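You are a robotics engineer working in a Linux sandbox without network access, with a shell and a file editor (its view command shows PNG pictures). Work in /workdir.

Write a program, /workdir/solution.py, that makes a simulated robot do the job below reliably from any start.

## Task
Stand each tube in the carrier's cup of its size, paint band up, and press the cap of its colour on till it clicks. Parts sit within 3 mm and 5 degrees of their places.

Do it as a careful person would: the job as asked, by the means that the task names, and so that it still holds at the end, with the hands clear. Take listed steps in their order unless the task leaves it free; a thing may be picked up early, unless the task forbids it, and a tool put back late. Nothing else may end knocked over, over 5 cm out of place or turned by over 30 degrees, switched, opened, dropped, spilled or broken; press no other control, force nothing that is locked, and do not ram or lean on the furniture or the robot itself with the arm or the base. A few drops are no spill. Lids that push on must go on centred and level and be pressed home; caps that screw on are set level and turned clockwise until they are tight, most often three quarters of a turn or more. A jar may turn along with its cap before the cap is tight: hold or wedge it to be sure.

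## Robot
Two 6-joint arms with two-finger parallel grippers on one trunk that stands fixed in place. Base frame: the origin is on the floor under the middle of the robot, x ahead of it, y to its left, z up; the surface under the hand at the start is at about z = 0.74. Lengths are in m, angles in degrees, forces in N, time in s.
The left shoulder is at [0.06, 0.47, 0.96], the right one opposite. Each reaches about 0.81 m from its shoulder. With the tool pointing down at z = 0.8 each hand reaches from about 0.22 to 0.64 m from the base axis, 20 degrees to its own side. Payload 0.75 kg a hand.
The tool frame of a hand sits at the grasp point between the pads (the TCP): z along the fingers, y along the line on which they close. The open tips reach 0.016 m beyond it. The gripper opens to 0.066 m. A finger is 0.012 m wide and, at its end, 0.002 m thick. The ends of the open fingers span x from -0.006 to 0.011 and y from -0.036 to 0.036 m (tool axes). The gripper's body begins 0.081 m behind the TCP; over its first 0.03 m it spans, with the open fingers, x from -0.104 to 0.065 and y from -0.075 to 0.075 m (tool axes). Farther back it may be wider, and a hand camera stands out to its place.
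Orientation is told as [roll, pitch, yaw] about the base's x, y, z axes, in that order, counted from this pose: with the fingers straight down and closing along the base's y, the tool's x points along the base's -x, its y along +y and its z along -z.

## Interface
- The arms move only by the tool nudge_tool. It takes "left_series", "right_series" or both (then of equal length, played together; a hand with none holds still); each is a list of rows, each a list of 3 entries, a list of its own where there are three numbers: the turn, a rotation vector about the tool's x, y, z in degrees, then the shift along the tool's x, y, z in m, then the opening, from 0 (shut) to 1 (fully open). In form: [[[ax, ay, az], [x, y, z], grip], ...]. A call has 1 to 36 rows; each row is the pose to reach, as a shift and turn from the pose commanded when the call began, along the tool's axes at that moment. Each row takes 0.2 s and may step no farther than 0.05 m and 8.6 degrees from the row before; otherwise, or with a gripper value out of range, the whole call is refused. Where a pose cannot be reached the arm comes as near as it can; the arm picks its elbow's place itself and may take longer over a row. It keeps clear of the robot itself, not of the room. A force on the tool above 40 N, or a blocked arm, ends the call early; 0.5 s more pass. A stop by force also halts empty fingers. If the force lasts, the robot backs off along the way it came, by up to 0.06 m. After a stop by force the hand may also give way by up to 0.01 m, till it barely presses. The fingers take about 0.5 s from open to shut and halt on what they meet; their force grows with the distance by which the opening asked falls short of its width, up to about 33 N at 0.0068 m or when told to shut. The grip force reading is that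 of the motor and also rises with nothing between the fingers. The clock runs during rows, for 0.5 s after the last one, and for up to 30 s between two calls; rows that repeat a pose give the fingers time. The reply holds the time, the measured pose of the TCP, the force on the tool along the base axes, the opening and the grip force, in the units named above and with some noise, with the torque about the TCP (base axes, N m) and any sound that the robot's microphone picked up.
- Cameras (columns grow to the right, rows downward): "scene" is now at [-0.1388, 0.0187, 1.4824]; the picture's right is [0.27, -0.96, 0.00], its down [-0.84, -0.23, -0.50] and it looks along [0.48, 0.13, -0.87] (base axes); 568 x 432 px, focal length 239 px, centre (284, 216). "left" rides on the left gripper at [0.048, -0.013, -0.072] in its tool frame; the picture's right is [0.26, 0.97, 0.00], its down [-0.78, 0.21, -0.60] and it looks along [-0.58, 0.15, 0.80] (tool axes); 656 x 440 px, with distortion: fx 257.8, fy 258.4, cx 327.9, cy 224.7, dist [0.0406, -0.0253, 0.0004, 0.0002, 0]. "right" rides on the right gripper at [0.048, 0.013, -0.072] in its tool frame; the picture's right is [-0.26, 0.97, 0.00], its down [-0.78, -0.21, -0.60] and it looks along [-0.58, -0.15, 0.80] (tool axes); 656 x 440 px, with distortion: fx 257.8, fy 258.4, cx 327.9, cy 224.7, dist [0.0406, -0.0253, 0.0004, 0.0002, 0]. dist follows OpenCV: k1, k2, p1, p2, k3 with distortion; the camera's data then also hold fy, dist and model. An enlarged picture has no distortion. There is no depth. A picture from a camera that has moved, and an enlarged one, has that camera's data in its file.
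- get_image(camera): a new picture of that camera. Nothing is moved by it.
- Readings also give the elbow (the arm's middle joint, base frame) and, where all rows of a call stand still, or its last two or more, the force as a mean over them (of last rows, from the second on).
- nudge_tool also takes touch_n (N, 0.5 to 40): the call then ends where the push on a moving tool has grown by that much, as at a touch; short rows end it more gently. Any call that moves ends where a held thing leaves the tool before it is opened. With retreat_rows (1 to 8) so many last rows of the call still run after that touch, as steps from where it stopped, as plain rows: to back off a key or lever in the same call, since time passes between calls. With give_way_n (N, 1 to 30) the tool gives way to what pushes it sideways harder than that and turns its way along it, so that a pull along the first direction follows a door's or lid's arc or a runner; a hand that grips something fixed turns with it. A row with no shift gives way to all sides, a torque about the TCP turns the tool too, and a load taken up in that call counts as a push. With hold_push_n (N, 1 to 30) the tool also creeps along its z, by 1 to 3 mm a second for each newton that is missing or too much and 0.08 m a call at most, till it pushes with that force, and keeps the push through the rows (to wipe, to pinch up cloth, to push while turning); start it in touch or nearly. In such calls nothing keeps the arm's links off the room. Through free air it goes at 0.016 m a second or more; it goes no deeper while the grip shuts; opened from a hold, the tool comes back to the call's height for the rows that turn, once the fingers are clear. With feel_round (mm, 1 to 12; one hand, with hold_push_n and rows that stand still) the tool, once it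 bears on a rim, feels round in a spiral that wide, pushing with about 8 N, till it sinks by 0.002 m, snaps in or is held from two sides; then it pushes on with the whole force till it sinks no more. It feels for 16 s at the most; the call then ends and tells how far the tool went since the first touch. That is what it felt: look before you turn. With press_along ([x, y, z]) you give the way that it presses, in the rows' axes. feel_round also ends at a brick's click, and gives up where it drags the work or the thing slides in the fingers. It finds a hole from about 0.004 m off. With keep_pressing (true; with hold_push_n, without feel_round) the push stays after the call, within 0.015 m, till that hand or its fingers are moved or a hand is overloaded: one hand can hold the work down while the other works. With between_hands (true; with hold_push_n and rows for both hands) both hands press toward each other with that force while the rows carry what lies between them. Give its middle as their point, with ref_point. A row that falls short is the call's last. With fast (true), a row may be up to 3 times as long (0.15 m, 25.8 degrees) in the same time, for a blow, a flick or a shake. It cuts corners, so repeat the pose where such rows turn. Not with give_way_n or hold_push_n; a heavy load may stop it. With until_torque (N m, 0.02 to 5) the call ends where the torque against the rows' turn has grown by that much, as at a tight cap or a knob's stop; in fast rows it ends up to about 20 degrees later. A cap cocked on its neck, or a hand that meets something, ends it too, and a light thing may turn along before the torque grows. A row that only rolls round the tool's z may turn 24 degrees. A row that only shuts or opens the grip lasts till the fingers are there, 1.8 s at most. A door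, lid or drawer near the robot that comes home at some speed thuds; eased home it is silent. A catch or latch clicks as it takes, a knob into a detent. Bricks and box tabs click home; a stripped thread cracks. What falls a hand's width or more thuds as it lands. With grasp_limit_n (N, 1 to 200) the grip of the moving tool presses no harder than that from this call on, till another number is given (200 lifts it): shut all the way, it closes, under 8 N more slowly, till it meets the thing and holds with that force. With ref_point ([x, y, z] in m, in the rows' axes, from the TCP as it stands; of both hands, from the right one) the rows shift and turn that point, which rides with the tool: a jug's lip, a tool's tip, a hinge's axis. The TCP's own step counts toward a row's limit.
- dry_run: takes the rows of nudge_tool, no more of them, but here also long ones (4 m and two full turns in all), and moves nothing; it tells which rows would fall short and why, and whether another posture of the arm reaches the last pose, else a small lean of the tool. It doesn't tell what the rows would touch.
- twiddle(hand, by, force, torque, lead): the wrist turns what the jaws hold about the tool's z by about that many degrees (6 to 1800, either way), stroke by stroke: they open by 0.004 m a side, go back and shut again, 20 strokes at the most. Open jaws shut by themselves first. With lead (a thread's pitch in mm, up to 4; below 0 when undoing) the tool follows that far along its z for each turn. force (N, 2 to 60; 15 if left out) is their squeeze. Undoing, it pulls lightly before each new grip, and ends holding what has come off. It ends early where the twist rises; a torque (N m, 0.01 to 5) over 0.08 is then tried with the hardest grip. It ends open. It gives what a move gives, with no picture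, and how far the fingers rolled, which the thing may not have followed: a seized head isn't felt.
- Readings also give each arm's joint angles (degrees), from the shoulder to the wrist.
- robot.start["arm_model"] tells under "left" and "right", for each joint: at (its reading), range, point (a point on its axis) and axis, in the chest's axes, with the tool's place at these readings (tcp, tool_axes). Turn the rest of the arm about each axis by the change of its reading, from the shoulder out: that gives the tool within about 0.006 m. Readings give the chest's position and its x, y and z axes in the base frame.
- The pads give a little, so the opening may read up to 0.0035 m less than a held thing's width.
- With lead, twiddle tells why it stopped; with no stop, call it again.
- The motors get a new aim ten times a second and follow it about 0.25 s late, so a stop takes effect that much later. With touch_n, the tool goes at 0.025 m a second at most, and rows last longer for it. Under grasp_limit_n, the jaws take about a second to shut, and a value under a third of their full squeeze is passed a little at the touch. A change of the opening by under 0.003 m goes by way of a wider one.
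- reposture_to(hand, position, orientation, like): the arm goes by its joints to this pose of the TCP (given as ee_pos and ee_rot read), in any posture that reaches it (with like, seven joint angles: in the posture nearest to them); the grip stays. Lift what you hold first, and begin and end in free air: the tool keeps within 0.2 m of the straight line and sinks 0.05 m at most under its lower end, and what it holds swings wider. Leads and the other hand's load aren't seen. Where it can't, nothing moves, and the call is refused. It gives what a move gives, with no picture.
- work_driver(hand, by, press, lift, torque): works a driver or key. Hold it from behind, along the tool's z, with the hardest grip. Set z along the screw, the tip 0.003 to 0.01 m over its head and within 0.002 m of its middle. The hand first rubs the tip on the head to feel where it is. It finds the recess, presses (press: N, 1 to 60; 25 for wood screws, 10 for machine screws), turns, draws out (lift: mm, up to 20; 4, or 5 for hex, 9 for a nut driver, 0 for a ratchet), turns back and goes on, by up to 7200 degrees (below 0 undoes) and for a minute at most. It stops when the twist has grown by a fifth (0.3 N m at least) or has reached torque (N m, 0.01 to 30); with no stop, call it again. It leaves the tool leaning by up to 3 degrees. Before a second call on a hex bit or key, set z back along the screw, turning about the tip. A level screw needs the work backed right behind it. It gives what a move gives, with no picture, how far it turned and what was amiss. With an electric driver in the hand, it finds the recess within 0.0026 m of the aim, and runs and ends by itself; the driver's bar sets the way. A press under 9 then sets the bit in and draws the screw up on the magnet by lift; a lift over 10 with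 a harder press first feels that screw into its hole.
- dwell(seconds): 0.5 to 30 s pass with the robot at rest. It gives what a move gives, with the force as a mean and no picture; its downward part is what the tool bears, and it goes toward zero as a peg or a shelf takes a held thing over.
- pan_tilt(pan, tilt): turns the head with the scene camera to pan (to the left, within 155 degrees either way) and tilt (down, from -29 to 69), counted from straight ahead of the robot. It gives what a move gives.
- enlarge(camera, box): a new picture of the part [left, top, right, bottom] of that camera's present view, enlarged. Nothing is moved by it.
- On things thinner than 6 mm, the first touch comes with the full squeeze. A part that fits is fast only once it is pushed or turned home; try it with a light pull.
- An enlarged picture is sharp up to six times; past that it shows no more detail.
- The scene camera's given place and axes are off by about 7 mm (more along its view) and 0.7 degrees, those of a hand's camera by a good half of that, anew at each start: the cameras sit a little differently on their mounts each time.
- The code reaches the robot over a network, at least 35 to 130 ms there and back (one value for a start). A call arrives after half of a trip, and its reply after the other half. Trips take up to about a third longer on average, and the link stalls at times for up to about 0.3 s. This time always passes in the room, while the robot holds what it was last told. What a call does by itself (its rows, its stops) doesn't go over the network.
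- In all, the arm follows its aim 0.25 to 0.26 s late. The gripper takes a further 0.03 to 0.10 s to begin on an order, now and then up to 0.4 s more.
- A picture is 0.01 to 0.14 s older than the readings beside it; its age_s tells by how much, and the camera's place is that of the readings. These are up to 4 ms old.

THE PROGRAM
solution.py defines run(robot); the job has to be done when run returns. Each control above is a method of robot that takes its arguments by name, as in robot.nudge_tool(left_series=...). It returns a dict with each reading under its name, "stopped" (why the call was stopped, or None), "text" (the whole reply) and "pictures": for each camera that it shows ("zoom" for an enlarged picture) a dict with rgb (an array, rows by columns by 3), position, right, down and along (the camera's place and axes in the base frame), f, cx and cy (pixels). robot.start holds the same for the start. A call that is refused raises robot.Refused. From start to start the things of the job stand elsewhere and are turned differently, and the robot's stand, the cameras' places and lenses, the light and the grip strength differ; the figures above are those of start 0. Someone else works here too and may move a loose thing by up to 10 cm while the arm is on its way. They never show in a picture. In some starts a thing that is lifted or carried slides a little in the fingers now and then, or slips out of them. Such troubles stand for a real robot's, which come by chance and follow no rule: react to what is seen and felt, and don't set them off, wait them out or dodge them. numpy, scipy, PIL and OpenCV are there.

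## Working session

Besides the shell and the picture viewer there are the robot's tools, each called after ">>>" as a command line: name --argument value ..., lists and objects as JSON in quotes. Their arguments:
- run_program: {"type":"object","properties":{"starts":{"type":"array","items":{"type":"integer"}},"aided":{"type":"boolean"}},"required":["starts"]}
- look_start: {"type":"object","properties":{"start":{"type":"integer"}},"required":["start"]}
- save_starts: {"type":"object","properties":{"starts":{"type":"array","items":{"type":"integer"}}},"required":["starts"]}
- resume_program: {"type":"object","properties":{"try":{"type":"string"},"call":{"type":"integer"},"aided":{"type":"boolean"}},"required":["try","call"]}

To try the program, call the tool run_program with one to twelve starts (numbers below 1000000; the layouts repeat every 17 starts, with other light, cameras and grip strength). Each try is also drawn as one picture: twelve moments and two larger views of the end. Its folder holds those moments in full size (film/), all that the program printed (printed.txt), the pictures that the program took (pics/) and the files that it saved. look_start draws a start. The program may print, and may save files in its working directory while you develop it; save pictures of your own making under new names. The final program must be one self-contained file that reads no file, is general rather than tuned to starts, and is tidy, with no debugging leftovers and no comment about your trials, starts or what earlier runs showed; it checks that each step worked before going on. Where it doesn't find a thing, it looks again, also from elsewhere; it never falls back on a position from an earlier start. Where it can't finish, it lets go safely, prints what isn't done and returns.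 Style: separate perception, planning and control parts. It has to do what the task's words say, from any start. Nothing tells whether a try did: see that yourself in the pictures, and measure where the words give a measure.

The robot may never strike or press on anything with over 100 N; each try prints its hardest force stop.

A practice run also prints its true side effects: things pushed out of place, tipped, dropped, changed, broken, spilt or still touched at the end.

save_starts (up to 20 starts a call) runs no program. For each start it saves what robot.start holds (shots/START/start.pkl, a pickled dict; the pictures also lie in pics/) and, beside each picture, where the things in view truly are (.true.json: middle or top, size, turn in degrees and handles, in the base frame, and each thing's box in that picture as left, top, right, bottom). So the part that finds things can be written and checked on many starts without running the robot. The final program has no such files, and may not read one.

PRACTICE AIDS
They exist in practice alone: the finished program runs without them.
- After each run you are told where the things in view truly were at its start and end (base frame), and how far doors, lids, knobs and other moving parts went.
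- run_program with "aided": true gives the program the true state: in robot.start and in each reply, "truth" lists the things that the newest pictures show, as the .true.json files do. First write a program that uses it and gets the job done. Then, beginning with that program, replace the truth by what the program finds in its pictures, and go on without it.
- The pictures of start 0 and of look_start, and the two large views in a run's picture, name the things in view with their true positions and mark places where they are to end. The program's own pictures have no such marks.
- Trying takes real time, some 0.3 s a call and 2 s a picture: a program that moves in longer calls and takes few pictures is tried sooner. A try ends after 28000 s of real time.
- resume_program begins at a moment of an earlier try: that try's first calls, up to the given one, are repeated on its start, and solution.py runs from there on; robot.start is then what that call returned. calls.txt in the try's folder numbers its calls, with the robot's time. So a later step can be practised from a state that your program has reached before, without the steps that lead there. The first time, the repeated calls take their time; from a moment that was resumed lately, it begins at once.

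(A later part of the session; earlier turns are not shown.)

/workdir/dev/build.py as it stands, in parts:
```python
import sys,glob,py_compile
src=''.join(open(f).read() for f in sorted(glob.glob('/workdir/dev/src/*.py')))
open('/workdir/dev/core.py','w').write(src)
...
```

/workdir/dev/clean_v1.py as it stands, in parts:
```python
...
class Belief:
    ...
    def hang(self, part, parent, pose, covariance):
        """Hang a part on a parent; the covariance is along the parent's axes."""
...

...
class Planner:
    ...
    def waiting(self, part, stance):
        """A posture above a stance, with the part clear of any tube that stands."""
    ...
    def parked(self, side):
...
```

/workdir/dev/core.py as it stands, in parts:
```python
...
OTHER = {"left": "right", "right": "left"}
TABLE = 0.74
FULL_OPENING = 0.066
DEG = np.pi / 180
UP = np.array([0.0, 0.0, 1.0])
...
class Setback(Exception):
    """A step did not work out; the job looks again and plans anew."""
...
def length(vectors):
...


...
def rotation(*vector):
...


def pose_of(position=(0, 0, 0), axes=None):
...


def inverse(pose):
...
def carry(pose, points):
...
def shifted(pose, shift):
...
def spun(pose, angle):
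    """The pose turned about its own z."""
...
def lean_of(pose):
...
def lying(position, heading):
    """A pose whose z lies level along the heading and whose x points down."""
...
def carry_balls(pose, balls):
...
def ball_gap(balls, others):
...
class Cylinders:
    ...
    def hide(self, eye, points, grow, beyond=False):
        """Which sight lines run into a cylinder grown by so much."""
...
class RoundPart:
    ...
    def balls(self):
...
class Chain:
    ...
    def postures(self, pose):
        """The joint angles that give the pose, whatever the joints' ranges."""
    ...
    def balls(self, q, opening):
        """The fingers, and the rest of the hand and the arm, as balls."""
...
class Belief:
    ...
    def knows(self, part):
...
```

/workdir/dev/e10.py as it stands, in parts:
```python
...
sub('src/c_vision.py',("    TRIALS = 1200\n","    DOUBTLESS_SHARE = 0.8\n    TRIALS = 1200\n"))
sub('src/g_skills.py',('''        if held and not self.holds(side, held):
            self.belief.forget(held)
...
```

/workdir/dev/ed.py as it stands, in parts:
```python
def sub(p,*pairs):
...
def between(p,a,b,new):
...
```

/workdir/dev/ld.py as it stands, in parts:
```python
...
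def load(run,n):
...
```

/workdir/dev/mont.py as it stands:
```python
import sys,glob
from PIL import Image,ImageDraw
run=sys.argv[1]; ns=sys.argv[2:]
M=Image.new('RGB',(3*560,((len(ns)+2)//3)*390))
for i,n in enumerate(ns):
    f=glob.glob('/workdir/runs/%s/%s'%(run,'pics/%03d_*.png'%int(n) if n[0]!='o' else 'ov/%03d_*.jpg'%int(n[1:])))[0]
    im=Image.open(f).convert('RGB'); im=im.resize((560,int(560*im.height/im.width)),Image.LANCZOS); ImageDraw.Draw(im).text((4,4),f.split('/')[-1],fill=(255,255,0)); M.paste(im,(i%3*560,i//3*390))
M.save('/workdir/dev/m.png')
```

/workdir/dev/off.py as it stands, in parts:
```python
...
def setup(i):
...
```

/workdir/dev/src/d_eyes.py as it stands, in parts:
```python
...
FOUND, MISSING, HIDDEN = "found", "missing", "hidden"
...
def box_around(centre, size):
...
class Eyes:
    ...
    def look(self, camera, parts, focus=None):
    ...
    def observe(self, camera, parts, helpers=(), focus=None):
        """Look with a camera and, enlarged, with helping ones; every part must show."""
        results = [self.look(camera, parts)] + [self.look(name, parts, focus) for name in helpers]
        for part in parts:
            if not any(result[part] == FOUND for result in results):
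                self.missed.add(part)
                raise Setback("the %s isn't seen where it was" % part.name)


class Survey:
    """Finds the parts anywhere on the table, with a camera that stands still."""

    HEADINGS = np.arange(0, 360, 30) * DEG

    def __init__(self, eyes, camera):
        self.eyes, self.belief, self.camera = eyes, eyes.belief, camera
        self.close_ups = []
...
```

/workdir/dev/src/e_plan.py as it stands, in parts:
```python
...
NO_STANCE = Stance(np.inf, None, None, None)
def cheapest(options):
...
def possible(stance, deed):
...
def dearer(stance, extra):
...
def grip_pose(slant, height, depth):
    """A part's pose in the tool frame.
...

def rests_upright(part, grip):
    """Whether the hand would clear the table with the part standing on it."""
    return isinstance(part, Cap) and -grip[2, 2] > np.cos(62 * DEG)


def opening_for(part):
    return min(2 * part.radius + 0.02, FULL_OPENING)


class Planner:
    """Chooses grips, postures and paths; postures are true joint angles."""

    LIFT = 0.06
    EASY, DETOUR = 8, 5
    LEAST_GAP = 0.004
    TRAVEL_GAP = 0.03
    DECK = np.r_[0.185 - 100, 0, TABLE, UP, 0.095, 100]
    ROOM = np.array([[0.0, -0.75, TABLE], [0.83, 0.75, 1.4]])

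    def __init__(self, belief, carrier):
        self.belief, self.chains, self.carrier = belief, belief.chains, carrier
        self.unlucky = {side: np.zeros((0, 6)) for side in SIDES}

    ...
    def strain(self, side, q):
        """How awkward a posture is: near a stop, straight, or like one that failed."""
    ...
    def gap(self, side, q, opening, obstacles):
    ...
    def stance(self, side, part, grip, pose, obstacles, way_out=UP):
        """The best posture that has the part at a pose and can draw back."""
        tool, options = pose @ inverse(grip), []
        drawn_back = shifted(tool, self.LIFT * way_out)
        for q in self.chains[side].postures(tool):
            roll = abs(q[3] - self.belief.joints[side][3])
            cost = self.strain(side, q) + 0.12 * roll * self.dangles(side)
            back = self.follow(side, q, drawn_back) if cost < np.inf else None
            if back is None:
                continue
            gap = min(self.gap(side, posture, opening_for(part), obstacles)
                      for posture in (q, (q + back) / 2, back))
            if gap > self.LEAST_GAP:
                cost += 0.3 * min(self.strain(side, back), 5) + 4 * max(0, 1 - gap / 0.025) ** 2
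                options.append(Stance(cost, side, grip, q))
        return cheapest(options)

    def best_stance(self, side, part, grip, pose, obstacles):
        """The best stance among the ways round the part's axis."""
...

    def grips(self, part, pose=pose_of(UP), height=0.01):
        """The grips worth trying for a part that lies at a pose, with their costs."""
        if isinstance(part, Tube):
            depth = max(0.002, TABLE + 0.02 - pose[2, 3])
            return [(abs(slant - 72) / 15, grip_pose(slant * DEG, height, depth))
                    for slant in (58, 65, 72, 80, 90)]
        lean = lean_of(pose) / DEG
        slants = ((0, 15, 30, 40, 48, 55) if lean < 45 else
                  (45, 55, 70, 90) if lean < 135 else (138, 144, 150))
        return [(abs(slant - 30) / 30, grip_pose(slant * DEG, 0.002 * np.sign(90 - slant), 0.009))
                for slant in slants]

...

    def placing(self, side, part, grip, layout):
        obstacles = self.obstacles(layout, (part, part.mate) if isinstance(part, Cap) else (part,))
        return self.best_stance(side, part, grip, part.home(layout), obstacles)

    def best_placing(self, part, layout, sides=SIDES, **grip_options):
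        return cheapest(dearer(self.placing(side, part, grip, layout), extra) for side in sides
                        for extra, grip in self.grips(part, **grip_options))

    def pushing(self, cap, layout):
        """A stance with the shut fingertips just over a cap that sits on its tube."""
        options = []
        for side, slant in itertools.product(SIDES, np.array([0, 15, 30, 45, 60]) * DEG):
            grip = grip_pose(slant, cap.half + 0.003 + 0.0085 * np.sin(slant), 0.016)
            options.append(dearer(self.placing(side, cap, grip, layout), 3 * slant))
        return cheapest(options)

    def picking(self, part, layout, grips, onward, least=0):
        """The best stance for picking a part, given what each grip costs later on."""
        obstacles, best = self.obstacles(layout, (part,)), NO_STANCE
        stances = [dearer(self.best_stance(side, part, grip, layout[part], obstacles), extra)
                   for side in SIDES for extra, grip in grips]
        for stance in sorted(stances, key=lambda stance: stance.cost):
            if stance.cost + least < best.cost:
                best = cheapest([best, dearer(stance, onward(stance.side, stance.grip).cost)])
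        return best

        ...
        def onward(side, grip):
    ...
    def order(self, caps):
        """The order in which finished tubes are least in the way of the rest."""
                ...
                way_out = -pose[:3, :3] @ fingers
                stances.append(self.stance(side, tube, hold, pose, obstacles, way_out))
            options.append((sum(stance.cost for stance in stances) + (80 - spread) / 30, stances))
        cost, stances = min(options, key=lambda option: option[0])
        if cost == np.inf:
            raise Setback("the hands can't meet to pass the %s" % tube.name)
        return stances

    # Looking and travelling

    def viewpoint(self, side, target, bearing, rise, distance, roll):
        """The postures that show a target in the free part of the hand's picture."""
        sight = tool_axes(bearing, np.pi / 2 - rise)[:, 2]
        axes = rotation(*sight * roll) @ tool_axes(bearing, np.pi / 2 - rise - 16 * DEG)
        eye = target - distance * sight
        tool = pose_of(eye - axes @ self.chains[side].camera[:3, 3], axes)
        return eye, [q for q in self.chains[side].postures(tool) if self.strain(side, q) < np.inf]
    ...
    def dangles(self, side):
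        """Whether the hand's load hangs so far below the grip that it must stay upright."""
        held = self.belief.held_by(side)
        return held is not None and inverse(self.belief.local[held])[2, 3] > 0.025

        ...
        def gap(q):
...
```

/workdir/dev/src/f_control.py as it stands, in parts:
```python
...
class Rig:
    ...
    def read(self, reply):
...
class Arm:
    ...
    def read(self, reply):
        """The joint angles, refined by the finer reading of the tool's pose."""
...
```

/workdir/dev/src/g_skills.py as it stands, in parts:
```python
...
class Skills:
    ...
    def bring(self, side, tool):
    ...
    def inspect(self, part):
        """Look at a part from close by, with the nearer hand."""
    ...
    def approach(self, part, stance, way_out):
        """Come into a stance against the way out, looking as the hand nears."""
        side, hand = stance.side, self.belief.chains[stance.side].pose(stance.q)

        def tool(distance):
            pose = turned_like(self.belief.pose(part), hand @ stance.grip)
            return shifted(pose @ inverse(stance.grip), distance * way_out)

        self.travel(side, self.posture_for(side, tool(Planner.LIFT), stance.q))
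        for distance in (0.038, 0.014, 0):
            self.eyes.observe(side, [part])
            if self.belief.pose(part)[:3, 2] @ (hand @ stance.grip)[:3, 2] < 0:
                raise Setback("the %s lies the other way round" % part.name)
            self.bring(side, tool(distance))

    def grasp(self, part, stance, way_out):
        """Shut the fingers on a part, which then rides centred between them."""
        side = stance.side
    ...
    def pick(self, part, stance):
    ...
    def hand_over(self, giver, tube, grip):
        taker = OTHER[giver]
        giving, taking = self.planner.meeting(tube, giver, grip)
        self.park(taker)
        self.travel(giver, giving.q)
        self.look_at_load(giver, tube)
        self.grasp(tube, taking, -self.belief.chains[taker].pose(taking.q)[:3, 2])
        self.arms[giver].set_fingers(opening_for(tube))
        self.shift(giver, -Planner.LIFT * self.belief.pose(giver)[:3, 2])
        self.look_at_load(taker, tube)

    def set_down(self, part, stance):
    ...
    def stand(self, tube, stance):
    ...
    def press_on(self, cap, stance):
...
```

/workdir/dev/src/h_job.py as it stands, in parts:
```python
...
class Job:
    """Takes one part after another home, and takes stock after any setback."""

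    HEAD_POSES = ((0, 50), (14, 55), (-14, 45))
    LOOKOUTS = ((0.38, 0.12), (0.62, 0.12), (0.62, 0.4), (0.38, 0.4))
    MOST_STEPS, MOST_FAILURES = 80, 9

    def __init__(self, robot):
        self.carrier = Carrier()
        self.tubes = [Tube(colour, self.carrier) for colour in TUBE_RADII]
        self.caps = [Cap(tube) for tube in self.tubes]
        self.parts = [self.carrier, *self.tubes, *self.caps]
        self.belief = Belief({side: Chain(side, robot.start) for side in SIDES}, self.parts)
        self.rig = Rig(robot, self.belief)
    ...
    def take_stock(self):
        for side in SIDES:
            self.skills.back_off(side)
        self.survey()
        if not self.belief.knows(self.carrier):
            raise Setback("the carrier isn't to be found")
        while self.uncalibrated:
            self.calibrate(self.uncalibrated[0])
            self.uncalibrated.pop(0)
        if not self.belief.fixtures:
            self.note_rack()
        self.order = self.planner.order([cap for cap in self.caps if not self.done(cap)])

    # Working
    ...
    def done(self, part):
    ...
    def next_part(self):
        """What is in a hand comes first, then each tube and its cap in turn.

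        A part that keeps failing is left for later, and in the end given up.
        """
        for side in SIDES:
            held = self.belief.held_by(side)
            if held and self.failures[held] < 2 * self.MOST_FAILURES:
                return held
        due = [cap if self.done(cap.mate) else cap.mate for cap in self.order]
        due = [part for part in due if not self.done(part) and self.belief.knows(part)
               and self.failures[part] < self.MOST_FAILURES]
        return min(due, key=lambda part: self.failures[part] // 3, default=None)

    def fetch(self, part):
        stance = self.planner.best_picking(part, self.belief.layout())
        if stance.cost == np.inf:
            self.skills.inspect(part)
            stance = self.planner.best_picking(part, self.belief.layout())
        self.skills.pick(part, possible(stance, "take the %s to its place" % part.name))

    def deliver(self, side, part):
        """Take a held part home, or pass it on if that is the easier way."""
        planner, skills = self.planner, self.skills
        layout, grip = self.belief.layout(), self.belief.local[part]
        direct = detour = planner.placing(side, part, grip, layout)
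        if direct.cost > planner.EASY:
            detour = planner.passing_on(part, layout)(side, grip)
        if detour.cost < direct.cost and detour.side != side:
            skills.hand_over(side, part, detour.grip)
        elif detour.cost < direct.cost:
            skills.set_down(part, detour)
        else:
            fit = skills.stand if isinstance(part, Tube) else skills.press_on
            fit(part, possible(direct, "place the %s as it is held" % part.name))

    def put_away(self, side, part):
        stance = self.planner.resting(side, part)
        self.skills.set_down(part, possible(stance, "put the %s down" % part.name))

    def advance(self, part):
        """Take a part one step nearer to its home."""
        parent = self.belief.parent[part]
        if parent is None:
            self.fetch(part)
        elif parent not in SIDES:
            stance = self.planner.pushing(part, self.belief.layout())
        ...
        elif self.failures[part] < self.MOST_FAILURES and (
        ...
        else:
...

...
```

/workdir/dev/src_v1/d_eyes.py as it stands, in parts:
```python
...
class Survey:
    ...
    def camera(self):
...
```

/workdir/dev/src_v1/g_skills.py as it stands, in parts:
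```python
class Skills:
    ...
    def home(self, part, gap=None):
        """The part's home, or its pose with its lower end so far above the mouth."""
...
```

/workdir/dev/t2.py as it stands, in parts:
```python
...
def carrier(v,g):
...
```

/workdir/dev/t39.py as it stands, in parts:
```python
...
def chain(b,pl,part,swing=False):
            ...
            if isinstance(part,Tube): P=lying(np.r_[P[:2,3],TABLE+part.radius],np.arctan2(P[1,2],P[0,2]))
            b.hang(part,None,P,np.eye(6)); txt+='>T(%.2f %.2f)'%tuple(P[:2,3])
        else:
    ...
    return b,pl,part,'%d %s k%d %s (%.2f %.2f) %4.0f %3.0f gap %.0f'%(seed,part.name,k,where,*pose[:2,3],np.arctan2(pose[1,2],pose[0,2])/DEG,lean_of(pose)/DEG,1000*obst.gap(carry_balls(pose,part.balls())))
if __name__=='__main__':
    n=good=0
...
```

```bash
cd /workdir/dev; cp -r src src_v6; cat > e_new.py <<'EOF'
from ed import *
P='src/e_plan.py'
sub(P,
('''def rests_upright(part, grip):
    """Whether the hand would clear the table with the part standing on it."""
    return isinstance(part, Cap) and -grip[2, 2] > np.cos(62 * DEG)


def opening_for(part):
    return min(2 * part.radius + 0.02, FULL_OPENING)
''','''def grip_height(grip):
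    return inverse(grip)[2, 3]


def usual_grips(part, pose=pose_of(UP), height=0.01):
    """The grips worth trying for a part that lies at a pose, with their costs."""
    if isinstance(part, Tube):
        depth = max(0.002, TABLE + 0.02 - pose[2, 3])
        return [(abs(slant - 72) / 15, grip_pose(slant * DEG, height, depth))
                for slant in (58, 65, 72, 80, 90)]
    lean = lean_of(pose) / DEG
    slants = ((0, 15, 30, 40, 48, 55) if lean < 45 else
              (45, 55, 70, 90) if lean < 135 else (138, 144, 150))
    return [(abs(slant - 30) / 30, grip_pose(slant * DEG, 0.002 * np.sign(90 - slant), 0.009))
            for slant in slants]


def odd_grips(part, pose):
    """Grips that only serve to fetch a part from an awkward place."""
    if isinstance(part, Tube):
        depth, heights = max(0.002, TABLE + 0.02 - pose[2, 3]), (-0.04, -0.02, 0, 0.02, 0.04)
    else:
        depth, heights = 0.009, (0,)
    return [(100 * abs(height) + abs(slant - 90) / 30, grip_pose(way * slant * DEG, height, depth))
            for slant in (35, 45, 60, 75, 90, 105, 120, 135, 145)
            for way in (1, -1) for height in heights]


def opening_for(part):
    return min(2 * part.radius + 0.02, FULL_OPENING)
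'''),
('''    LIFT = 0.06
    EASY, DETOUR = 8, 5
''','''    LIFT = 0.06
'''),
('''        drawn_back = shifted(tool, self.LIFT * way_out)
        for q in self.chains[side].postures(tool):
''','''        drawn_back = shifted(tool, self.LIFT * way_out)
        eye = carry(tool, self.chains[side].camera[:3, 3]) + 0.014 * way_out
        for q in self.chains[side].postures(tool):
'''),
('''                cost += 0.3 * min(self.strain(side, back), 5) + 4 * max(0, 1 - gap / 0.025) ** 2
''','''                cost += 0.3 * min(self.strain(side, back), 5) + 4 * max(0, 1 - gap / 0.025) ** 2
                cost += 6 * obstacles.hide(eye, box_around(tool[:3, 3], 0.006), 0).mean()
'''),
('''        return held is not None and inverse(self.belief.local[held])[2, 3] > 0.025''',
 '''        return held is not None and grip_height(self.belief.local[held]) > 0.025'''),
)
between(P,'    def grips(self, part, pose=pose_of(UP), height=0.01):','    def placing(self, side','')
between(P,'    def best_placing(self','    def pushing(self','')
between(P,'    def picking(self, part','    # Looking and travelling','''    def order(self, caps, failures):
        """The order in which finished tubes are least in the way of the rest.

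        A part that keeps failing is left for later, where that shuts nothing in.
        """
        layout, row = self.belief.layout(), list(self.carrier.cups)

        def neighbours(cap, others):
            return frozenset(other for other in others
                             if abs(row.index(other.colour) - row.index(cap.colour)) == 1)

        def effort(part, later):
            return min([100] + [extra + self.placing(side, part, grip, later).cost
                                for side in SIDES for extra, grip in usual_grips(part)])

        @functools.lru_cache(None)
        def cost_of(cap, done):
            later = dict(layout)
            for finished in done | {cap}:
                for part in (finished.mate, finished):
                    later[part] = part.home(later)
            return effort(cap.mate, later) + effort(cap, later)

        return min(itertools.permutations(caps), key=lambda order: sum(
            cost_of(cap, neighbours(cap, order[:i]))
            - 5 * i * ((failures[cap] + failures[cap.mate]) // 3) for i, cap in enumerate(order)))

    def meeting(self, tube, giver, giving_grip, taking_grip):
        """Stances for the giving and the taking hand, with the tube upright, if any."""
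        obstacles, options = self.obstacles(self.belief.layout()), []
        for x, turn, spread in itertools.product((0.36, 0.44), (-20, 0, 20), (50, 65, 80)):
            stances = []
            for side, grip in ((giver, giving_grip), (OTHER[giver], taking_grip)):
                heading = rotation(0, 0, (turn - self.chains[side].sign * spread) * DEG)
                fingers = inverse(grip)[:3, 2]
                pose = spun(pose_of((x, 0, 1.0), heading), -np.arctan2(fingers[1], fingers[0]))
                way_out = -pose[:3, :3] @ fingers
                stances.append(self.stance(side, tube, grip, pose, obstacles, way_out))
            options.append((sum(stance.cost for stance in stances) + (80 - spread) / 30, stances))
        for cost, stances in sorted(options, key=lambda option: option[0]):
            if cost < np.inf and self.LEAST_GAP < ball_gap(*(
                    np.vstack(self.chains[stance.side].balls(stance.q, opening_for(tube)))
                    for stance in stances)):
                return stances
        return None

''')
s=open('/workdir/dev/'+P).read().rstrip('\n')+'''


def remembered(method):
    """Lets a method work out its result only once for the same arguments."""
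    @functools.wraps(method)
    def recall(self, *arguments):
        key = (method,) + tuple(np.asarray(argument).tobytes() for argument in arguments)
        if key not in self.results:
            self.results[key] = method(self, *arguments)
        return self.results[key]

    return recall


class Itinerary:
    """Chooses how a part gets home: straight, through the other hand or by way of the table.

    The cost of a stance includes that of the steps which have to follow it.
    """

    EASY, DETOUR = 8, 5
    GRIPS_APART = 0.04

    def __init__(self, planner, part):
        self.planner, self.part, self.layout = planner, part, planner.belief.layout()
        self.obstacles, self.results = planner.obstacles(self.layout, (part,)), {}

    def stance(self, side, grip, pose):
        return self.planner.best_stance(side, self.part, grip, pose, self.obstacles)

    @remembered
    def placing(self, side, grip):
        return self.planner.placing(side, self.part, grip, self.layout)

    @remembered
    def taking_over(self, giver, grip):
        """The other hand's stance at a tube's home, with a grip beside the giver's.

        A tube that is held near its foot would swing over when raised upright.
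        """
        tube, held_at = self.part, grip_height(grip)
        if not isinstance(tube, Tube) or held_at < -0.025:
            return NO_STANCE
        stances = [dearer(self.placing(OTHER[giver], other), extra + self.DETOUR)
                   for height in (held_at + self.GRIPS_APART, held_at - self.GRIPS_APART)
                   if -0.01 < height < tube.half - 0.012
                   for extra, other in usual_grips(tube, height=height)]
        for stance in sorted(stances, key=lambda stance: stance.cost):
            if stance.cost < np.inf and self.planner.meeting(tube, giver, grip, stance.grip):
                return stance
        return NO_STANCE

    @remembered
    def rests(self, side, upright):
        """Poses in which the part can rest on the table, clear of all else and handy."""
        part, handy = self.part, (0.42, 0.04 * self.planner.chains[side].sign)
        height = (part.half if upright else
                  max(part.radius, 0.017) if isinstance(part, Tube) else part.radius)
        spots = itertools.product(np.arange(0.28, 0.65, 0.06), np.arange(-0.36, 0.37, 0.06),
                                  [TABLE + height])
        poses = ([pose_of(spot) for spot in spots] if upright else
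                 [lying(spot, turn) for spot in spots for turn in np.arange(0, 360, 45) * DEG])
        rooms = [self.obstacles.gap(carry_balls(pose, part.balls())) for pose in poses]
        ranks = np.argsort([0.3 * length(pose[:2, 3] - handy) - min(room, 0.1)
                            for pose, room in zip(poses, rooms)])
        return [poses[i] for i in ranks if rooms[i] > 0.04][:8 if upright else 64]

    def rests_for(self, side, grip):
        """A cap is stood on its rim if the hand then clears the table."""
        return self.rests(side, isinstance(self.part, Cap) and -grip[2, 2] > np.cos(62 * DEG))

    def setting_down(self, side, grip):
        """A stance that puts the part where it can be gripped anew."""
        stances = [(self.stance(side, grip, rest), rest) for rest in self.rests_for(side, grip)]
        return cheapest(dearer(stance, self.DETOUR + self.usual_picking(rest).cost)
                        for stance, rest in stances if stance.cost < self.EASY)

    def putting_away(self, side, grip):
        """A stance that puts the part down anyhow, if need be on one of its ends."""
        def tipped(rest, angle):
            end = pose_of(np.sign(angle) * self.part.half * UP)
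            return rest @ end @ pose_of(axes=rotation(0, angle, 0)) @ inverse(end)

        return cheapest(dearer(self.stance(side, grip, tipped(rest, angle * DEG)), abs(angle) / 2)
                        for rest in self.rests(side, False) for angle in range(-60, 61, 20))

    def passing_on(self, side, grip):
        taking = self.taking_over(side, grip)
        return taking if taking.cost < np.inf else self.setting_down(side, grip)

    def picking(self, pose, grips, onward, least=0):
        """The best stance for picking the part, given what each grip costs later on."""
        best = NO_STANCE
        stances = [dearer(self.stance(side, grip, pose), extra)
                   for side in SIDES for extra, grip in grips]
        for stance in sorted(stances, key=lambda stance: stance.cost):
            if stance.cost + least < best.cost:
                best = cheapest([best, dearer(stance, onward(stance.side, stance.grip).cost)])
        return best

    def picking_or(self, pose, detour):
        """Pick the part to place it at once or, where that is hard, to make a detour."""
        best = self.picking(pose, usual_grips(self.part, pose), self.placing)
        if best.cost <= self.EASY:
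            return best
        low_grips = usual_grips(self.part, pose, height=-0.006)
        return cheapest([best, self.picking(pose, low_grips, detour, self.DETOUR)])

    @remembered
    def usual_picking(self, pose):
        return self.picking_or(pose, self.taking_over)

    def first_step(self):
        pose = self.layout[self.part]
        best = self.picking_or(pose, self.passing_on)
        if best.cost == np.inf:
            best = self.picking(pose, odd_grips(self.part, pose), self.passing_on, 2 * self.DETOUR)
        return best
'''
open('/workdir/dev/'+P,'w').write(s+'\n\n')

sub('src/g_skills.py',
('''        giving, taking = self.planner.meeting(tube, giver, grip)
''','''        giving, taking = self.planner.meeting(tube, giver, self.belief.local[tube], grip)
'''),
('''        for distance in (0.038, 0.014, 0):
            self.eyes.observe(side, [part])
            if self.belief''','''        self.eyes.observe(side, [part])
        for distance in (0.038, 0.014, 0):
            if self.belief'''),
('''            self.bring(side, tool(distance))
''','''            self.bring(side, tool(distance))
            if distance:
                self.eyes.keep_track(side, part)
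'''))
sub('src/d_eyes.py',
('''            if not any(result[part] == FOUND for result in results):
                self.missed.add(part)
                raise Setback("the %s isn't seen where it was" % part.name)
''','''            if not any(result[part] == FOUND for result in results):
                self.miss(part)

    def keep_track(self, camera, part):
        """Look again at a part that was just seen; it may be hidden now, but not gone."""
        if self.look(camera, [part])[part] == MISSING:
            self.miss(part)

    def miss(self, part):
        self.missed.add(part)
        raise Setback("the %s isn't seen where it was" % part.name)
'''))
J='src/h_job.py'
sub(J,
('MOST_STEPS, MOST_FAILURES = 80, 9','MOST_STEPS, MOST_FAILURES = 100, 12'),
('''        self.order = self.planner.order([cap for cap in self.caps if not self.done(cap)])
''','''        undone = [cap for cap in self.caps if not self.done(cap)]
        self.order = self.planner.order(undone, self.failures)
'''),
('''        A part that keeps failing is left for later, and in the end given up.
''','''        A part that keeps failing is given up in the end.
'''),
('''        due = [part for part in due if not self.done(part) and self.belief.knows(part)
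               and self.failures[part] < self.MOST_FAILURES]
        return min(due, key=lambda part: self.failures[part] // 3, default=None)
''','''        return next((part for part in due if not self.done(part) and self.belief.knows(part)
                     and self.failures[part] < self.MOST_FAILURES), None)
'''))
between(J,'    def fetch(self, part):','    def advance(self','''    def fetch(self, part):
        stance = Itinerary(self.planner, part).first_step()
        if stance.cost == np.inf:
            self.skills.inspect(part)
            stance = Itinerary(self.planner, part).first_step()
        self.skills.pick(part, possible(stance, "take the %s to its place" % part.name))

    def deliver(self, side, part):
        """Take a held part home, or pass it on if that is the easier way."""
        itinerary, grip = Itinerary(self.planner, part), self.belief.local[part]
        direct = detour = itinerary.placing(side, grip)
        if direct.cost > itinerary.EASY:
            detour = itinerary.passing_on(side, grip)
        if detour.cost < direct.cost and detour.side != side:
            self.skills.hand_over(side, part, detour.grip)
        elif detour.cost < direct.cost:
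            self.skills.set_down(part, detour)
        elif direct.cost == np.inf:
            self.put_away(side, part)
            raise Setback("the %s couldn't be placed as it was held" % part.name)
        elif isinstance(part, Tube):
            self.skills.stand(part, direct)
        else:
            self.skills.press_on(part, direct)

    def put_away(self, side, part):
        itinerary = Itinerary(self.planner, part)
        stance = itinerary.putting_away(side, self.belief.local[part])
        self.skills.set_down(part, possible(stance, "put the %s down" % part.name))

''')
EOF
python3 e_new.py && python3 build.py && tail -c 300 src/e_plan.py | cat -A | tail -5; tail -c 100 src_v6/e_plan.py | cat -A | tail -3; head -3 src/f_control.py
```

```text
        if best.cost == np.inf:$
            best = self.picking(pose, odd_grips(self.part, pose), self.passing_on, 2 * self.DETOUR)$
        return best$
$
$
            return path[1:]$
        raise Setback("there is no free way for the %s arm" % side)$
$
# --------------------------------------------------------------------------
# Control
# --------------------------------------------------------------------------
```

```bash
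cd /workdir/dev; grep -n -B4 "^# -----" clean_v1.py | grep -A4 -B0 "^[0-9]*-[ a-z]" | head -60; cat > t14.py <<'EOF'
"""dry plan of the whole job on each layout"""
from off import *
import sys
def dry(b,pl,verbose=True):
    out=[]; ok=True
    order=pl.order(list(pl.caps.values()),Counter())
    for cap in order:
        for part in (cap.mate,cap):
            txt=part.name.replace(' ','')[:1]+part.name.split()[1][0]+':'
            for k in range(6):
                side=b.parent[part]; it=Itinerary(pl,part)
                if side is None:
                    st=it.first_step()
                    if st.cost==np.inf: txt+='NOPICK'; ok=False; break
                    b.joints[st.side]=st.q; b.hang(part,st.side,b.pose(st.side)@st.grip,np.eye(6)); txt+='%s%.0f(%.1f)'%(st.side[0].upper(),np.arccos(-st.grip[2,2])/DEG,st.cost)
                    continue
                g=b.local[part]; d=it.placing(side,g); t=it.passing_on(side,g) if d.cost>it.EASY else d
                if t.cost<d.cost and t.side!=side:
                    gi,ta=pl.meeting(part,side,g,t.grip); b.joints[ta.side]=ta.q; b.hang(part,ta.side,b.pose(ta.side)@ta.grip,np.eye(6)); txt+='>H%.0f'%(np.arccos(-t.grip[2,2])/DEG); b.joints[side]=pl.parked(side)
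                    txt+='{%.0f}'%(1000*ball_gap(*(np.vstack(b.chains[s.side].balls(s.q,opening_for(part))) for s in (gi,ta))))
                elif t.cost<d.cost:
                    b.hang(part,None,b.chains[side].pose(t.q)@t.grip,np.eye(6)); txt+='>T(%.2f %.2f)'%tuple(b.pose(part)[:2,3])
                elif d.cost==np.inf: txt+='NOPLACE'; ok=False; break
                else:
                    try: w=pl.waiting(part,d); txt+='[%.1f %d]'%(d.cost,1000*(b.chains[side].pose(w)[2,3]-b.chains[side].pose(d.q)[2,3]))
                    except Setback: txt+='NOWAIT'; ok=False
                    break
            b.hang(part,part.mate,part.home(b.layout()),np.eye(6)); out.append(txt)
            for s in SIDES: b.joints[s]=pl.parked(s)
    return ok,' '.join(out)
if __name__=='__main__':
  for i in map(int,sys.argv[1:]):
    t=time.time(); b,pl=setup(i); ok,txt=dry(b,pl); print(i,ok,'%.0fs'%(time.time()-t),txt,flush=True)
EOF
export OMP_NUM_THREADS=1 OPENBLAS_NUM_THREADS=1; (python3 t14.py 0 1 2 3 4 5 6 7 8 > new_a.txt &  python3 t14.py 9 10 11 12 13 14 15 16 > new_b.txt; wait); cat new_a.txt new_b.txt
```

```text
28-class Setback(Exception):
29-    """A step did not work out; the job looks again and plans anew."""
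30-
31-
32:# --------------------------------------------------------------------------
33-# Geometry
--
175-        leave = np.minimum((-b + root) / a, np.maximum(*ends))
176-        return np.any(enter < (leave if beyond else np.minimum(leave, 1)), axis=1)
177-
178-
179:# --------------------------------------------------------------------------
180-# Models of the parts and of the arms
--
444-    axes = np.array([picture["right"], picture["down"], picture["along"]]).T
445-    return pose_of(picture["position"], Rotation.from_matrix(axes).as_matrix())
446-
447-
448:# --------------------------------------------------------------------------
449-# Perception: the estimate
--
624-    rows = [row for part, pose in layout.items() for row in part.cylinders(pose)]
625-    return Cylinders(rows + list(extra))
626-
627-
628:# --------------------------------------------------------------------------
629-# Perception: fitting outlines to a picture
--
808-        equations -= damping * np.outer(swell, swell @ equations)
809-        return equations[:, :6], equations[:, 6], found & (np.abs(misses) < 1.7 * noise)
810-
811-
812:# --------------------------------------------------------------------------
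813-# Perception: looking at the parts and searching for them
--
1142-                  for angle in np.arange(-84, 85, 12) * DEG]
1143-        if not self.adopt(part, [Guess(self.camera, swing @ pose, leeway) for swing in swings]):
1144-            self.belief.hang(part, self.camera, pose, leeway)
1145-
1146:# --------------------------------------------------------------------------
1147-# Planning
1148:# --------------------------------------------------------------------------
--
1564-        for path in filter(clear, paths()):
1565-            return path[1:]
1566-        raise Setback("there is no free way for the %s arm" % side)
1567-
1568:# --------------------------------------------------------------------------
1569-# Control
1570:# --------------------------------------------------------------------------
--
1722-        self.nudge(np.zeros((8, 6)), hold_push_n=force, press_along=down.tolist())
1723-        self.aim = None
1724-
1725-
1726:# --------------------------------------------------------------------------
1727-# Control: moves guided by sight
--
2025-        if cap not in self.clicked:
2026-            raise Setback("the %s didn't click" % cap.name)
0 True 11s gt:L72(0.7)[0.1 71] gc:R30(0.1)[0.0 52] bt:L72(0.6)[0.0 148] bc:L15(0.9)[0.0 52] rt:L72(1.0)[0.1 148] rc:R40(1.4)[0.8 52] yt:L90(2.8)[0.6 148] yc:L40(1.1)[0.3 52]
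1 True 7s gt:L72(0.9)[0.4 71] gc:L48(2.9)[0.4 52] bt:L72(0.7)[0.1 148] bc:R48(1.7)[0.8 52] rt:L72(1.1)[0.1 148] rc:R40(0.8)[0.1 52] yt:L80(2.0)[0.0 148] yc:R30(0.3)[0.0 52]
2 True 6s yt:L80(5.6)[2.9 71] yc:L55(6.9)[1.7 52] rt:L72(1.7)[0.4 148] rc:R48(1.5)[0.6 52] bt:L72(0.7)[0.1 148] bc:R40(0.7)[0.0 52] gt:L72(0.5)[0.1 148] gc:R30(0.3)[0.0 52]
3 True 7s yt:L80(8.0)>H80{16}[0.8 72] yc:R48(2.8)[2.0 52] rt:L72(1.8)[0.5 148] rc:R40(1.1)[0.4 52] bt:L72(0.7)[0.1 148] bc:R30(0.4)[0.1 52] gt:L72(0.5)[0.1 148] gc:R30(0.3)[0.0 52]
4 True 11s gt:L72(8.3)>H72{10}[2.9 71] gc:R55(4.7)[1.9 52] bt:L72(5.8)>H72{10}[0.4 148] bc:R40(0.9)[0.2 52] rt:L72(5.6)>H72{11}[0.2 148] rc:R30(0.3)[0.0 52] yt:L72(6.1)>H72{11}[0.2 148] yc:R30(0.0)[0.0 52]
5 True 8s gt:L65(3.1)[2.0 72] gc:R40(1.4)[0.7 52] bt:L72(1.1)[0.5 148] bc:L40(0.8)[0.1 52] rt:L72(1.3)[0.4 148] rc:R40(0.9)[0.2 52] yt:L90(2.7)[0.5 148] yc:R40(1.0)[0.3 52]
6 True 10s bt:L72(1.0)[0.4 72] bc:R30(0.6)[0.3 52] rt:L72(1.8)[0.5 148] rc:R40(1.0)[0.4 52] yt:L80(2.2)[0.1 148] yc:R40(1.1)[0.5 52] gt:L72(4.9)[4.5 148] gc:R40(0.9)[0.4 52]
7 True 7s yt:L80(3.2)[1.4 71] yc:R48(1.7)[0.5 52] rt:L72(1.6)[0.3 148] rc:R40(0.8)[0.1 52] bt:L72(0.7)[0.1 148] bc:R30(0.2)[0.0 52] gt:L72(0.5)[0.1 148] gc:R30(0.3)[0.0 52]
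8 True 6s yt:L80(8.0)>H80{16}[0.8 71] yc:R48(3.1)[1.9 52] rt:L72(2.7)[1.4 148] rc:R48(1.7)[0.5 52] bt:L72(1.1)[0.5 148] bc:L30(0.7)[0.7 52] gt:L72(0.5)[0.1 148] gc:L30(0.3)[0.0 52]
9 True 7s yt:L80(2.1)[0.0 72] yc:R48(2.5)[1.2 52] rt:L72(1.8)[0.5 148] rc:R40(0.7)[0.1 52] bt:L72(1.4)[0.8 148] bc:R30(0.3)[0.0 52] gt:L72(3.5)[3.1 148] gc:R30(0.3)[0.0 52]
10 True 20s yt:L80(2.5)[0.0 71] yc:R30(6.0)>T(0.40 0.06)L40(0.8)[0.1 52] bt:L72(0.7)[0.1 148] bc:R48(4.0)[2.9 52] rt:L72(1.6)[0.3 148] rc:R30(6.2)>T(0.40 0.06)L40(1.1)[0.4 52] gt:L72(0.8)[0.4 148] gc:R40(0.8)[0.1 52]
11 True 7s yt:L80(9.4)>H80{16}[2.3 72] yc:R55(5.3)[2.0 52] rt:L72(6.7)>H72{11}[0.5 148] rc:R48(1.3)[0.4 52] bt:L72(5.5)>H72{10}[0.2 148] bc:R30(0.4)[0.1 52] gt:L72(5.4)>H72{10}[0.2 148] gc:R30(0.3)[0.0 52]
12 True 10s rt:L72(1.4)[0.1 72] rc:R30(0.3)[0.0 52] yt:L80(4.7)[1.4 148] yc:R30(0.3)[0.0 52] bt:L72(0.7)[0.1 148] bc:R30(1.5)[1.2 52] gt:L72(0.4)[0.0 148] gc:R48(4.1)[3.4 52]
13 True 6s gt:L72(2.1)[1.6 72] gc:R48(2.5)[1.3 52] bt:L72(0.8)[0.2 148] bc:R40(1.1)[0.4 52] rt:L72(1.1)[0.1 148] rc:R30(0.5)[0.2 52] yt:L80(2.0)[0.0 148] yc:R30(0.3)[0.0 52]
14 True 8s yt:L72(6.5)>H72{11}[0.2 71] yc:R30(0.3)[0.0 52] rt:L65(4.2)[2.0 148] rc:R30(0.4)[0.2 52] bt:L72(1.2)[0.6 148] bc:R30(0.5)[0.2 52] gt:L72(0.6)[0.1 148] gc:R30(0.5)[0.2 52]
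15 True 21s yt:L80(2.0)[0.1 72] yc:R30(6.0)>T(0.40 0.06)L40(0.8)[0.1 52] bt:L72(0.7)[0.1 148] bc:L40(0.8)[0.1 52] rt:L72(1.7)[0.3 148] rc:R30(6.4)>T(0.40 0.06)L40(1.1)[0.4 52] gt:L72(0.8)[0.5 148] gc:R30(0.4)[0.1 52]
16 True 6s yt:L72(6.7)>H72{11}[0.4 71] yc:R40(1.0)[0.4 52] rt:L80(7.0)>H72{15}[0.4 148] rc:R40(0.7)[0.1 52] bt:L72(5.6)>H72{10}[0.3 148] bc:R30(0.5)[0.2 52] gt:L72(0.8)[0.3 148] gc:R30(0.4)[0.1 52]
```

```bash
cd /workdir/dev; ls /workdir/runs/032_start87/st; grep -n "pick yellow cap" -A22 /workdir/runs/032_start87/out.txt | cut -c1-190 | head -70
```

```text
0000.pkl
0109.pkl
0134.pkl
0182.pkl
0201.pkl
0220.pkl
0235.pkl
0255.pkl
0269.pkl
0288.pkl
0306.pkl
0354.pkl
0379.pkl
0427.pkl
0452.pkl
0501.pkl
0536.pkl
0596.pkl
0621.pkl
0666.pkl
0691.pkl
0738.pkl
0747.pkl
0756.pkl
0761.pkl
0770.pkl
0775.pkl
0784.pkl
0789.pkl
0798.pkl
135:182 [214s cpu 17] pick yellow cap 
136-186 [220s cpu 17] grasp yellow cap  
137-     194 left yellow cap found n 44 share 0.89 sur 0.6 innov [0.42 0.12 0.66] err [2.19 0.83 0.22] tilt 0/0.0
138-      step 195 miss [-0.24  1.07 -0.15] turn [0.2  0.05 0.13] F [-2.8, 4.2, 2.9]
139-     197 left yellow cap found n 58 share 0.88 sur 1.0 innov [-0.42  0.19  0.43] err [2.27 0.86 0.23] tilt 0/0.1
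140-      step 198 miss [-0.07  1.02 -2.36] turn [0.4  0.03 0.06] F [-3.4, 5.1, 2.3]
141-   search yellow cap False  
142-201 [237s cpu 17] note yellow cap the yellow cap isn't seen where it was
143-201 [237s cpu 17] take_stock
144-201 [237s cpu 17] back_off left
145-203 [239s cpu 17] back_off right
146-203 [239s cpu 17] survey
147-     211 scene carrier found n 434 share 0.92 sur 0.9 innov [-1.4   0.03  1.52] err [ 2.34  2.34 -0.06] tilt 0/0.2
148-     212 scene yellow tube found n 159 share 0.92 sur 0.8 innov [ 0.61 -0.23 -1.  ] err [ 3.03  2.25 -0.66] tilt 0/0.5
149-     213 scene red tube found n 236 share 0.91 sur 1.0 innov [ 0.05 -0.04 -0.57] err [ 1.46  2.17 -0.78] tilt 90/90.2
150-     214 scene blue tube found n 260 share 0.82 sur 0.7 innov [ 0.49  0.31 -0.63] err [ 0.99  2.69 -0.44] tilt 90/89.8
151-     213 scene green tube found n 284 share 0.88 sur 0.9 innov [ 0.27  0.17 -0.46] err [ 1.38  2.36 -0.79] tilt 90/90.3
152-   search yellow cap True [ 347.09 -177.1   750.3 ] err [2.09 0.9  0.3 ] tilt 0/0.0
153-     218 scene yellow cap found n 58 share 0.88 sur 0.1 innov [-0.01  0.05  0.01] err [2.09 0.9  0.3 ] tilt 0/0.1
154-     218 scene red cap found n 65 share 1.00 sur 0.2 innov [-0.01  0.03 -0.06] err [1.93 1.34 0.31] tilt 0/0.0
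155-     220 scene blue cap found n 73 share 0.95 sur 0.4 innov [ 0.16  0.04 -0.21] err [2.71 0.12 0.5 ] tilt 0/0.0
156-     218 scene green cap found n 81 share 0.99 sur 0.4 innov [ 0.05  0.05 -0.03] err [1.98 1.09 0.26] tilt 0/0.1
157-220 [259s cpu 21] advance yellow cap
--
159:220 [260s cpu 21] pick yellow cap 
160-220 [260s cpu 21] grasp yellow cap  
161-     228 left yellow cap found n 46 share 0.85 sur 0.7 innov [1.57 0.65 1.08] err [2.15 0.81 0.31] tilt 0/0.1
162-      step 229 miss [ 0.55 -0.22  2.37] turn [-0.3  -0.33  0.05] F [-1.4, 1.7, 2.3]
163-     231 left yellow cap found n 58 share 0.88 sur 0.8 innov [-0.1   0.51 -0.12] err [2.13 0.87 0.32] tilt 0/0.2
164-      step 232 miss [-0.43  1.1  -2.02] turn [0.41 0.35 0.14] F [-2.8, 4.2, 2.8]
165-   search yellow cap True [ 351.54 -200.02  747.11] err [  6.54 -22.02  -2.89] tilt 0/89.9
166-     235 left yellow cap found n 27 share 0.74 sur 0.6 innov [-0.04  1.36  0.03] err [  6.45 -20.36  -2.83] tilt 0/89.9
167-235 [280s cpu 22] note yellow cap the yellow cap isn't seen where it was
168-235 [280s cpu 22] take_stock
169-235 [280s cpu 22] back_off left
170-237 [282s cpu 22] back_off right
171-237 [282s cpu 22] survey
172-     246 scene carrier found n 434 share 0.91 sur 0.9 innov [-1.47  0.01  1.7 ] err [ 2.37  2.25 -0.08] tilt 0/0.3
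173-     247 scene yellow tube found n 159 share 0.92 sur 0.7 innov [ 0.83  0.03 -1.13] err [ 3.03  2.05 -0.68] tilt 0/0.6
174-     248 scene red tube found n 236 share 0.91 sur 0.7 innov [ 0.06  0.02 -0.4 ] err [ 1.5   2.08 -0.83] tilt 90/90.2
175-     249 scene blue tube found n 260 share 0.82 sur 0.6 innov [ 0.48  0.31 -0.56] err [ 1.07  2.65 -0.55] tilt 90/89.8
176-     248 scene green tube found n 284 share 0.87 sur 0.8 innov [ 0.26  0.16 -0.41] err [ 1.44  2.27 -0.85] tilt 90/90.3
177-      poor 250 scene yellow cap seen 1.00 share 0.17 surprise 3.3
178-      poor 250 scene yellow cap seen 1.00 share 0.45 surprise 2.2
179-     250 scene yellow cap missing WIDE n 58 share 0.45 sur 2.2 innov [-1.71 22.3  -0.46] err [  6.47 -20.38  -2.83] tilt 0/89.9
180-   search yellow cap True [ 347.18 -177.07  750.3 ] err [2.18 0.93 0.3 ] tilt 0/0.0
181-     250 scene yellow cap found n 58 share 0.90 sur 0.1 innov [ 0.01  0.01 -0.01] err [2.18 0.93 0.3 ] tilt 0/0.0
--
187:255 [305s cpu 30] pick yellow cap 
188-255 [305s cpu 30] grasp yellow cap  
189-     262 left yellow cap found n 43 share 0.79 sur 0.2 innov [-0.45  0.17  0.31] err [2.23 0.88 0.3 ] tilt 0/0.0
190-      step 263 miss [-0.11  0.73 -0.73] turn [0.26 0.34 0.1 ] F [-2.8, 4.9, 3.0]
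191-     265 left yellow cap found n 58 share 0.91 sur 0.5 innov [0.2  0.18 0.12] err [2.22 0.89 0.3 ] tilt 0/0.1
192-      step 266 miss [ 0.6   0.62 -0.63] turn [ 0.31 -0.04  0.1 ] F [-2.4, 5.7, 2.9]
193-   search yellow cap True [ 352.3  -193.3   747.65] err [  7.3  -15.3   -2.35] tilt 0/90.1
194-     269 left yellow cap found n 19 share 0.79 sur 0.4 innov [-0.08  0.22 -0.08] err [  7.21 -15.11  -2.39] tilt 0/90.3
195-269 [328s cpu 31] note yellow cap the yellow cap isn't seen where it was
196-269 [328s cpu 31] take_stock
197-269 [328s cpu 31] back_off left
198-271 [330s cpu 31] back_off right
199-271 [330s cpu 31] survey
200-     279 scene carrier found n 434 share 0.91 sur 0.9 innov [-1.61  0.    1.84] err [ 2.37  2.17 -0.08] tilt 0/0.3
201-     280 scene yellow tube found n 159 share 0.92 sur 0.7 innov [ 0.91  0.04 -1.2 ] err [ 2.98  1.95 -0.7 ] tilt 0/0.7
202-     281 scene red tube found n 236 share 0.92 sur 0.6 innov [ 0.09  0.03 -0.36] err [ 1.5   2.02 -0.85] tilt 90/90.2
203-     282 scene blue tube found n 260 share 0.82 sur 0.6 innov [ 0.47  0.3  -0.55] err [ 1.11  2.63 -0.61] tilt 90/89.8
204-     281 scene green tube found n 284 share 0.88 sur 0.7 innov [ 0.23  0.14 -0.36] err [ 1.44  2.22 -0.88] tilt 90/90.4
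205-      poor 283 scene yellow cap seen 1.00 share 0.43 surprise 2.9
206-      poor 283 scene yellow cap seen 1.00 share 0.66 surprise 2.4
207-     283 scene yellow cap missing WIDE n 58 share 0.66 sur 2.4 innov [-3.66 15.   -0.27] err [  7.22 -15.11  -2.39] tilt 0/90.3
208-   search yellow cap True [ 347.09 -177.23  750.3 ] err [2.09 0.77 0.3 ] tilt 0/0.0
```

```bash
cd /workdir/dev; export OMP_NUM_THREADS=1 OPENBLAS_NUM_THREADS=1; cat > t40.py <<'EOF'
from ld import *
b,pl,S=load('032_start87',182); cap=pl.caps['yellow']; it=Itinerary(pl,cap); st=it.first_step()
print(st.cost,st.side,np.arccos(-st.grip[2,2])/DEG)
tool=b.chains[st.side].pose(st.q); print('tool',tool[:3,3],'cap',b.pose(cap)[:3,3],'red',b.pose(pl.caps['red'])[:3,3])
np.set_printoptions(precision=3)
for up in (0,0.007,0.014,0.02,0.038):
    eye=carry(tool,b.chains[st.side].camera[:3,3])+up*UP
    eye2=carry(tool,b.local['camera',st.side][:3,3])+up*UP
    print(up,eye,eye2,it.obstacles.hide(eye,box_around(tool[:3,3],0.006),0).mean(),it.obstacles.hide(eye,box_around(b.pose(cap)[:3,3],0.008),0).mean())
EOF
python3 t40.py; python3 mont.py 032_start87 194 197 200
```

```text
6.998386580054786 left 54.99999999999999
tool [ 0.35 -0.17  0.76] cap [ 0.35 -0.18  0.75] red [ 0.34 -0.12  0.75]
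0 [ 0.334 -0.084  0.762] [ 0.335 -0.081  0.757] 0.5 1.0
0.007 [ 0.334 -0.084  0.769] [ 0.335 -0.081  0.764] 0.25 0.5
0.014 [ 0.334 -0.084  0.776] [ 0.335 -0.081  0.771] 0.0 0.375
0.02 [ 0.334 -0.084  0.782] [ 0.335 -0.081  0.777] 0.0 0.25
0.038 [ 0.334 -0.084  0.8  ] [ 0.335 -0.081  0.795] 0.0 0.0Traceback (most recent call last):
  File "/workdir/dev/mont.py", line 6, in <module>
    f=glob.glob('/workdir/runs/%s/%s'%(run,'pics/%03d_*.png'%int(n) if n[0]!='o' else 'ov/%03d_*.jpg'%int(n[1:])))[0]
      ~~~~~~~~~~~~~~~~~~~~~~~~~~~~~~~~~~~~~~~~~~~~~~~~~~~~~~~~~~~~~~~~~~~~~~~~~~~~~~~~~~~~~~~~~~~~~~~~~~~~~~~~~~~~^^^
IndexError: list index out of range
```

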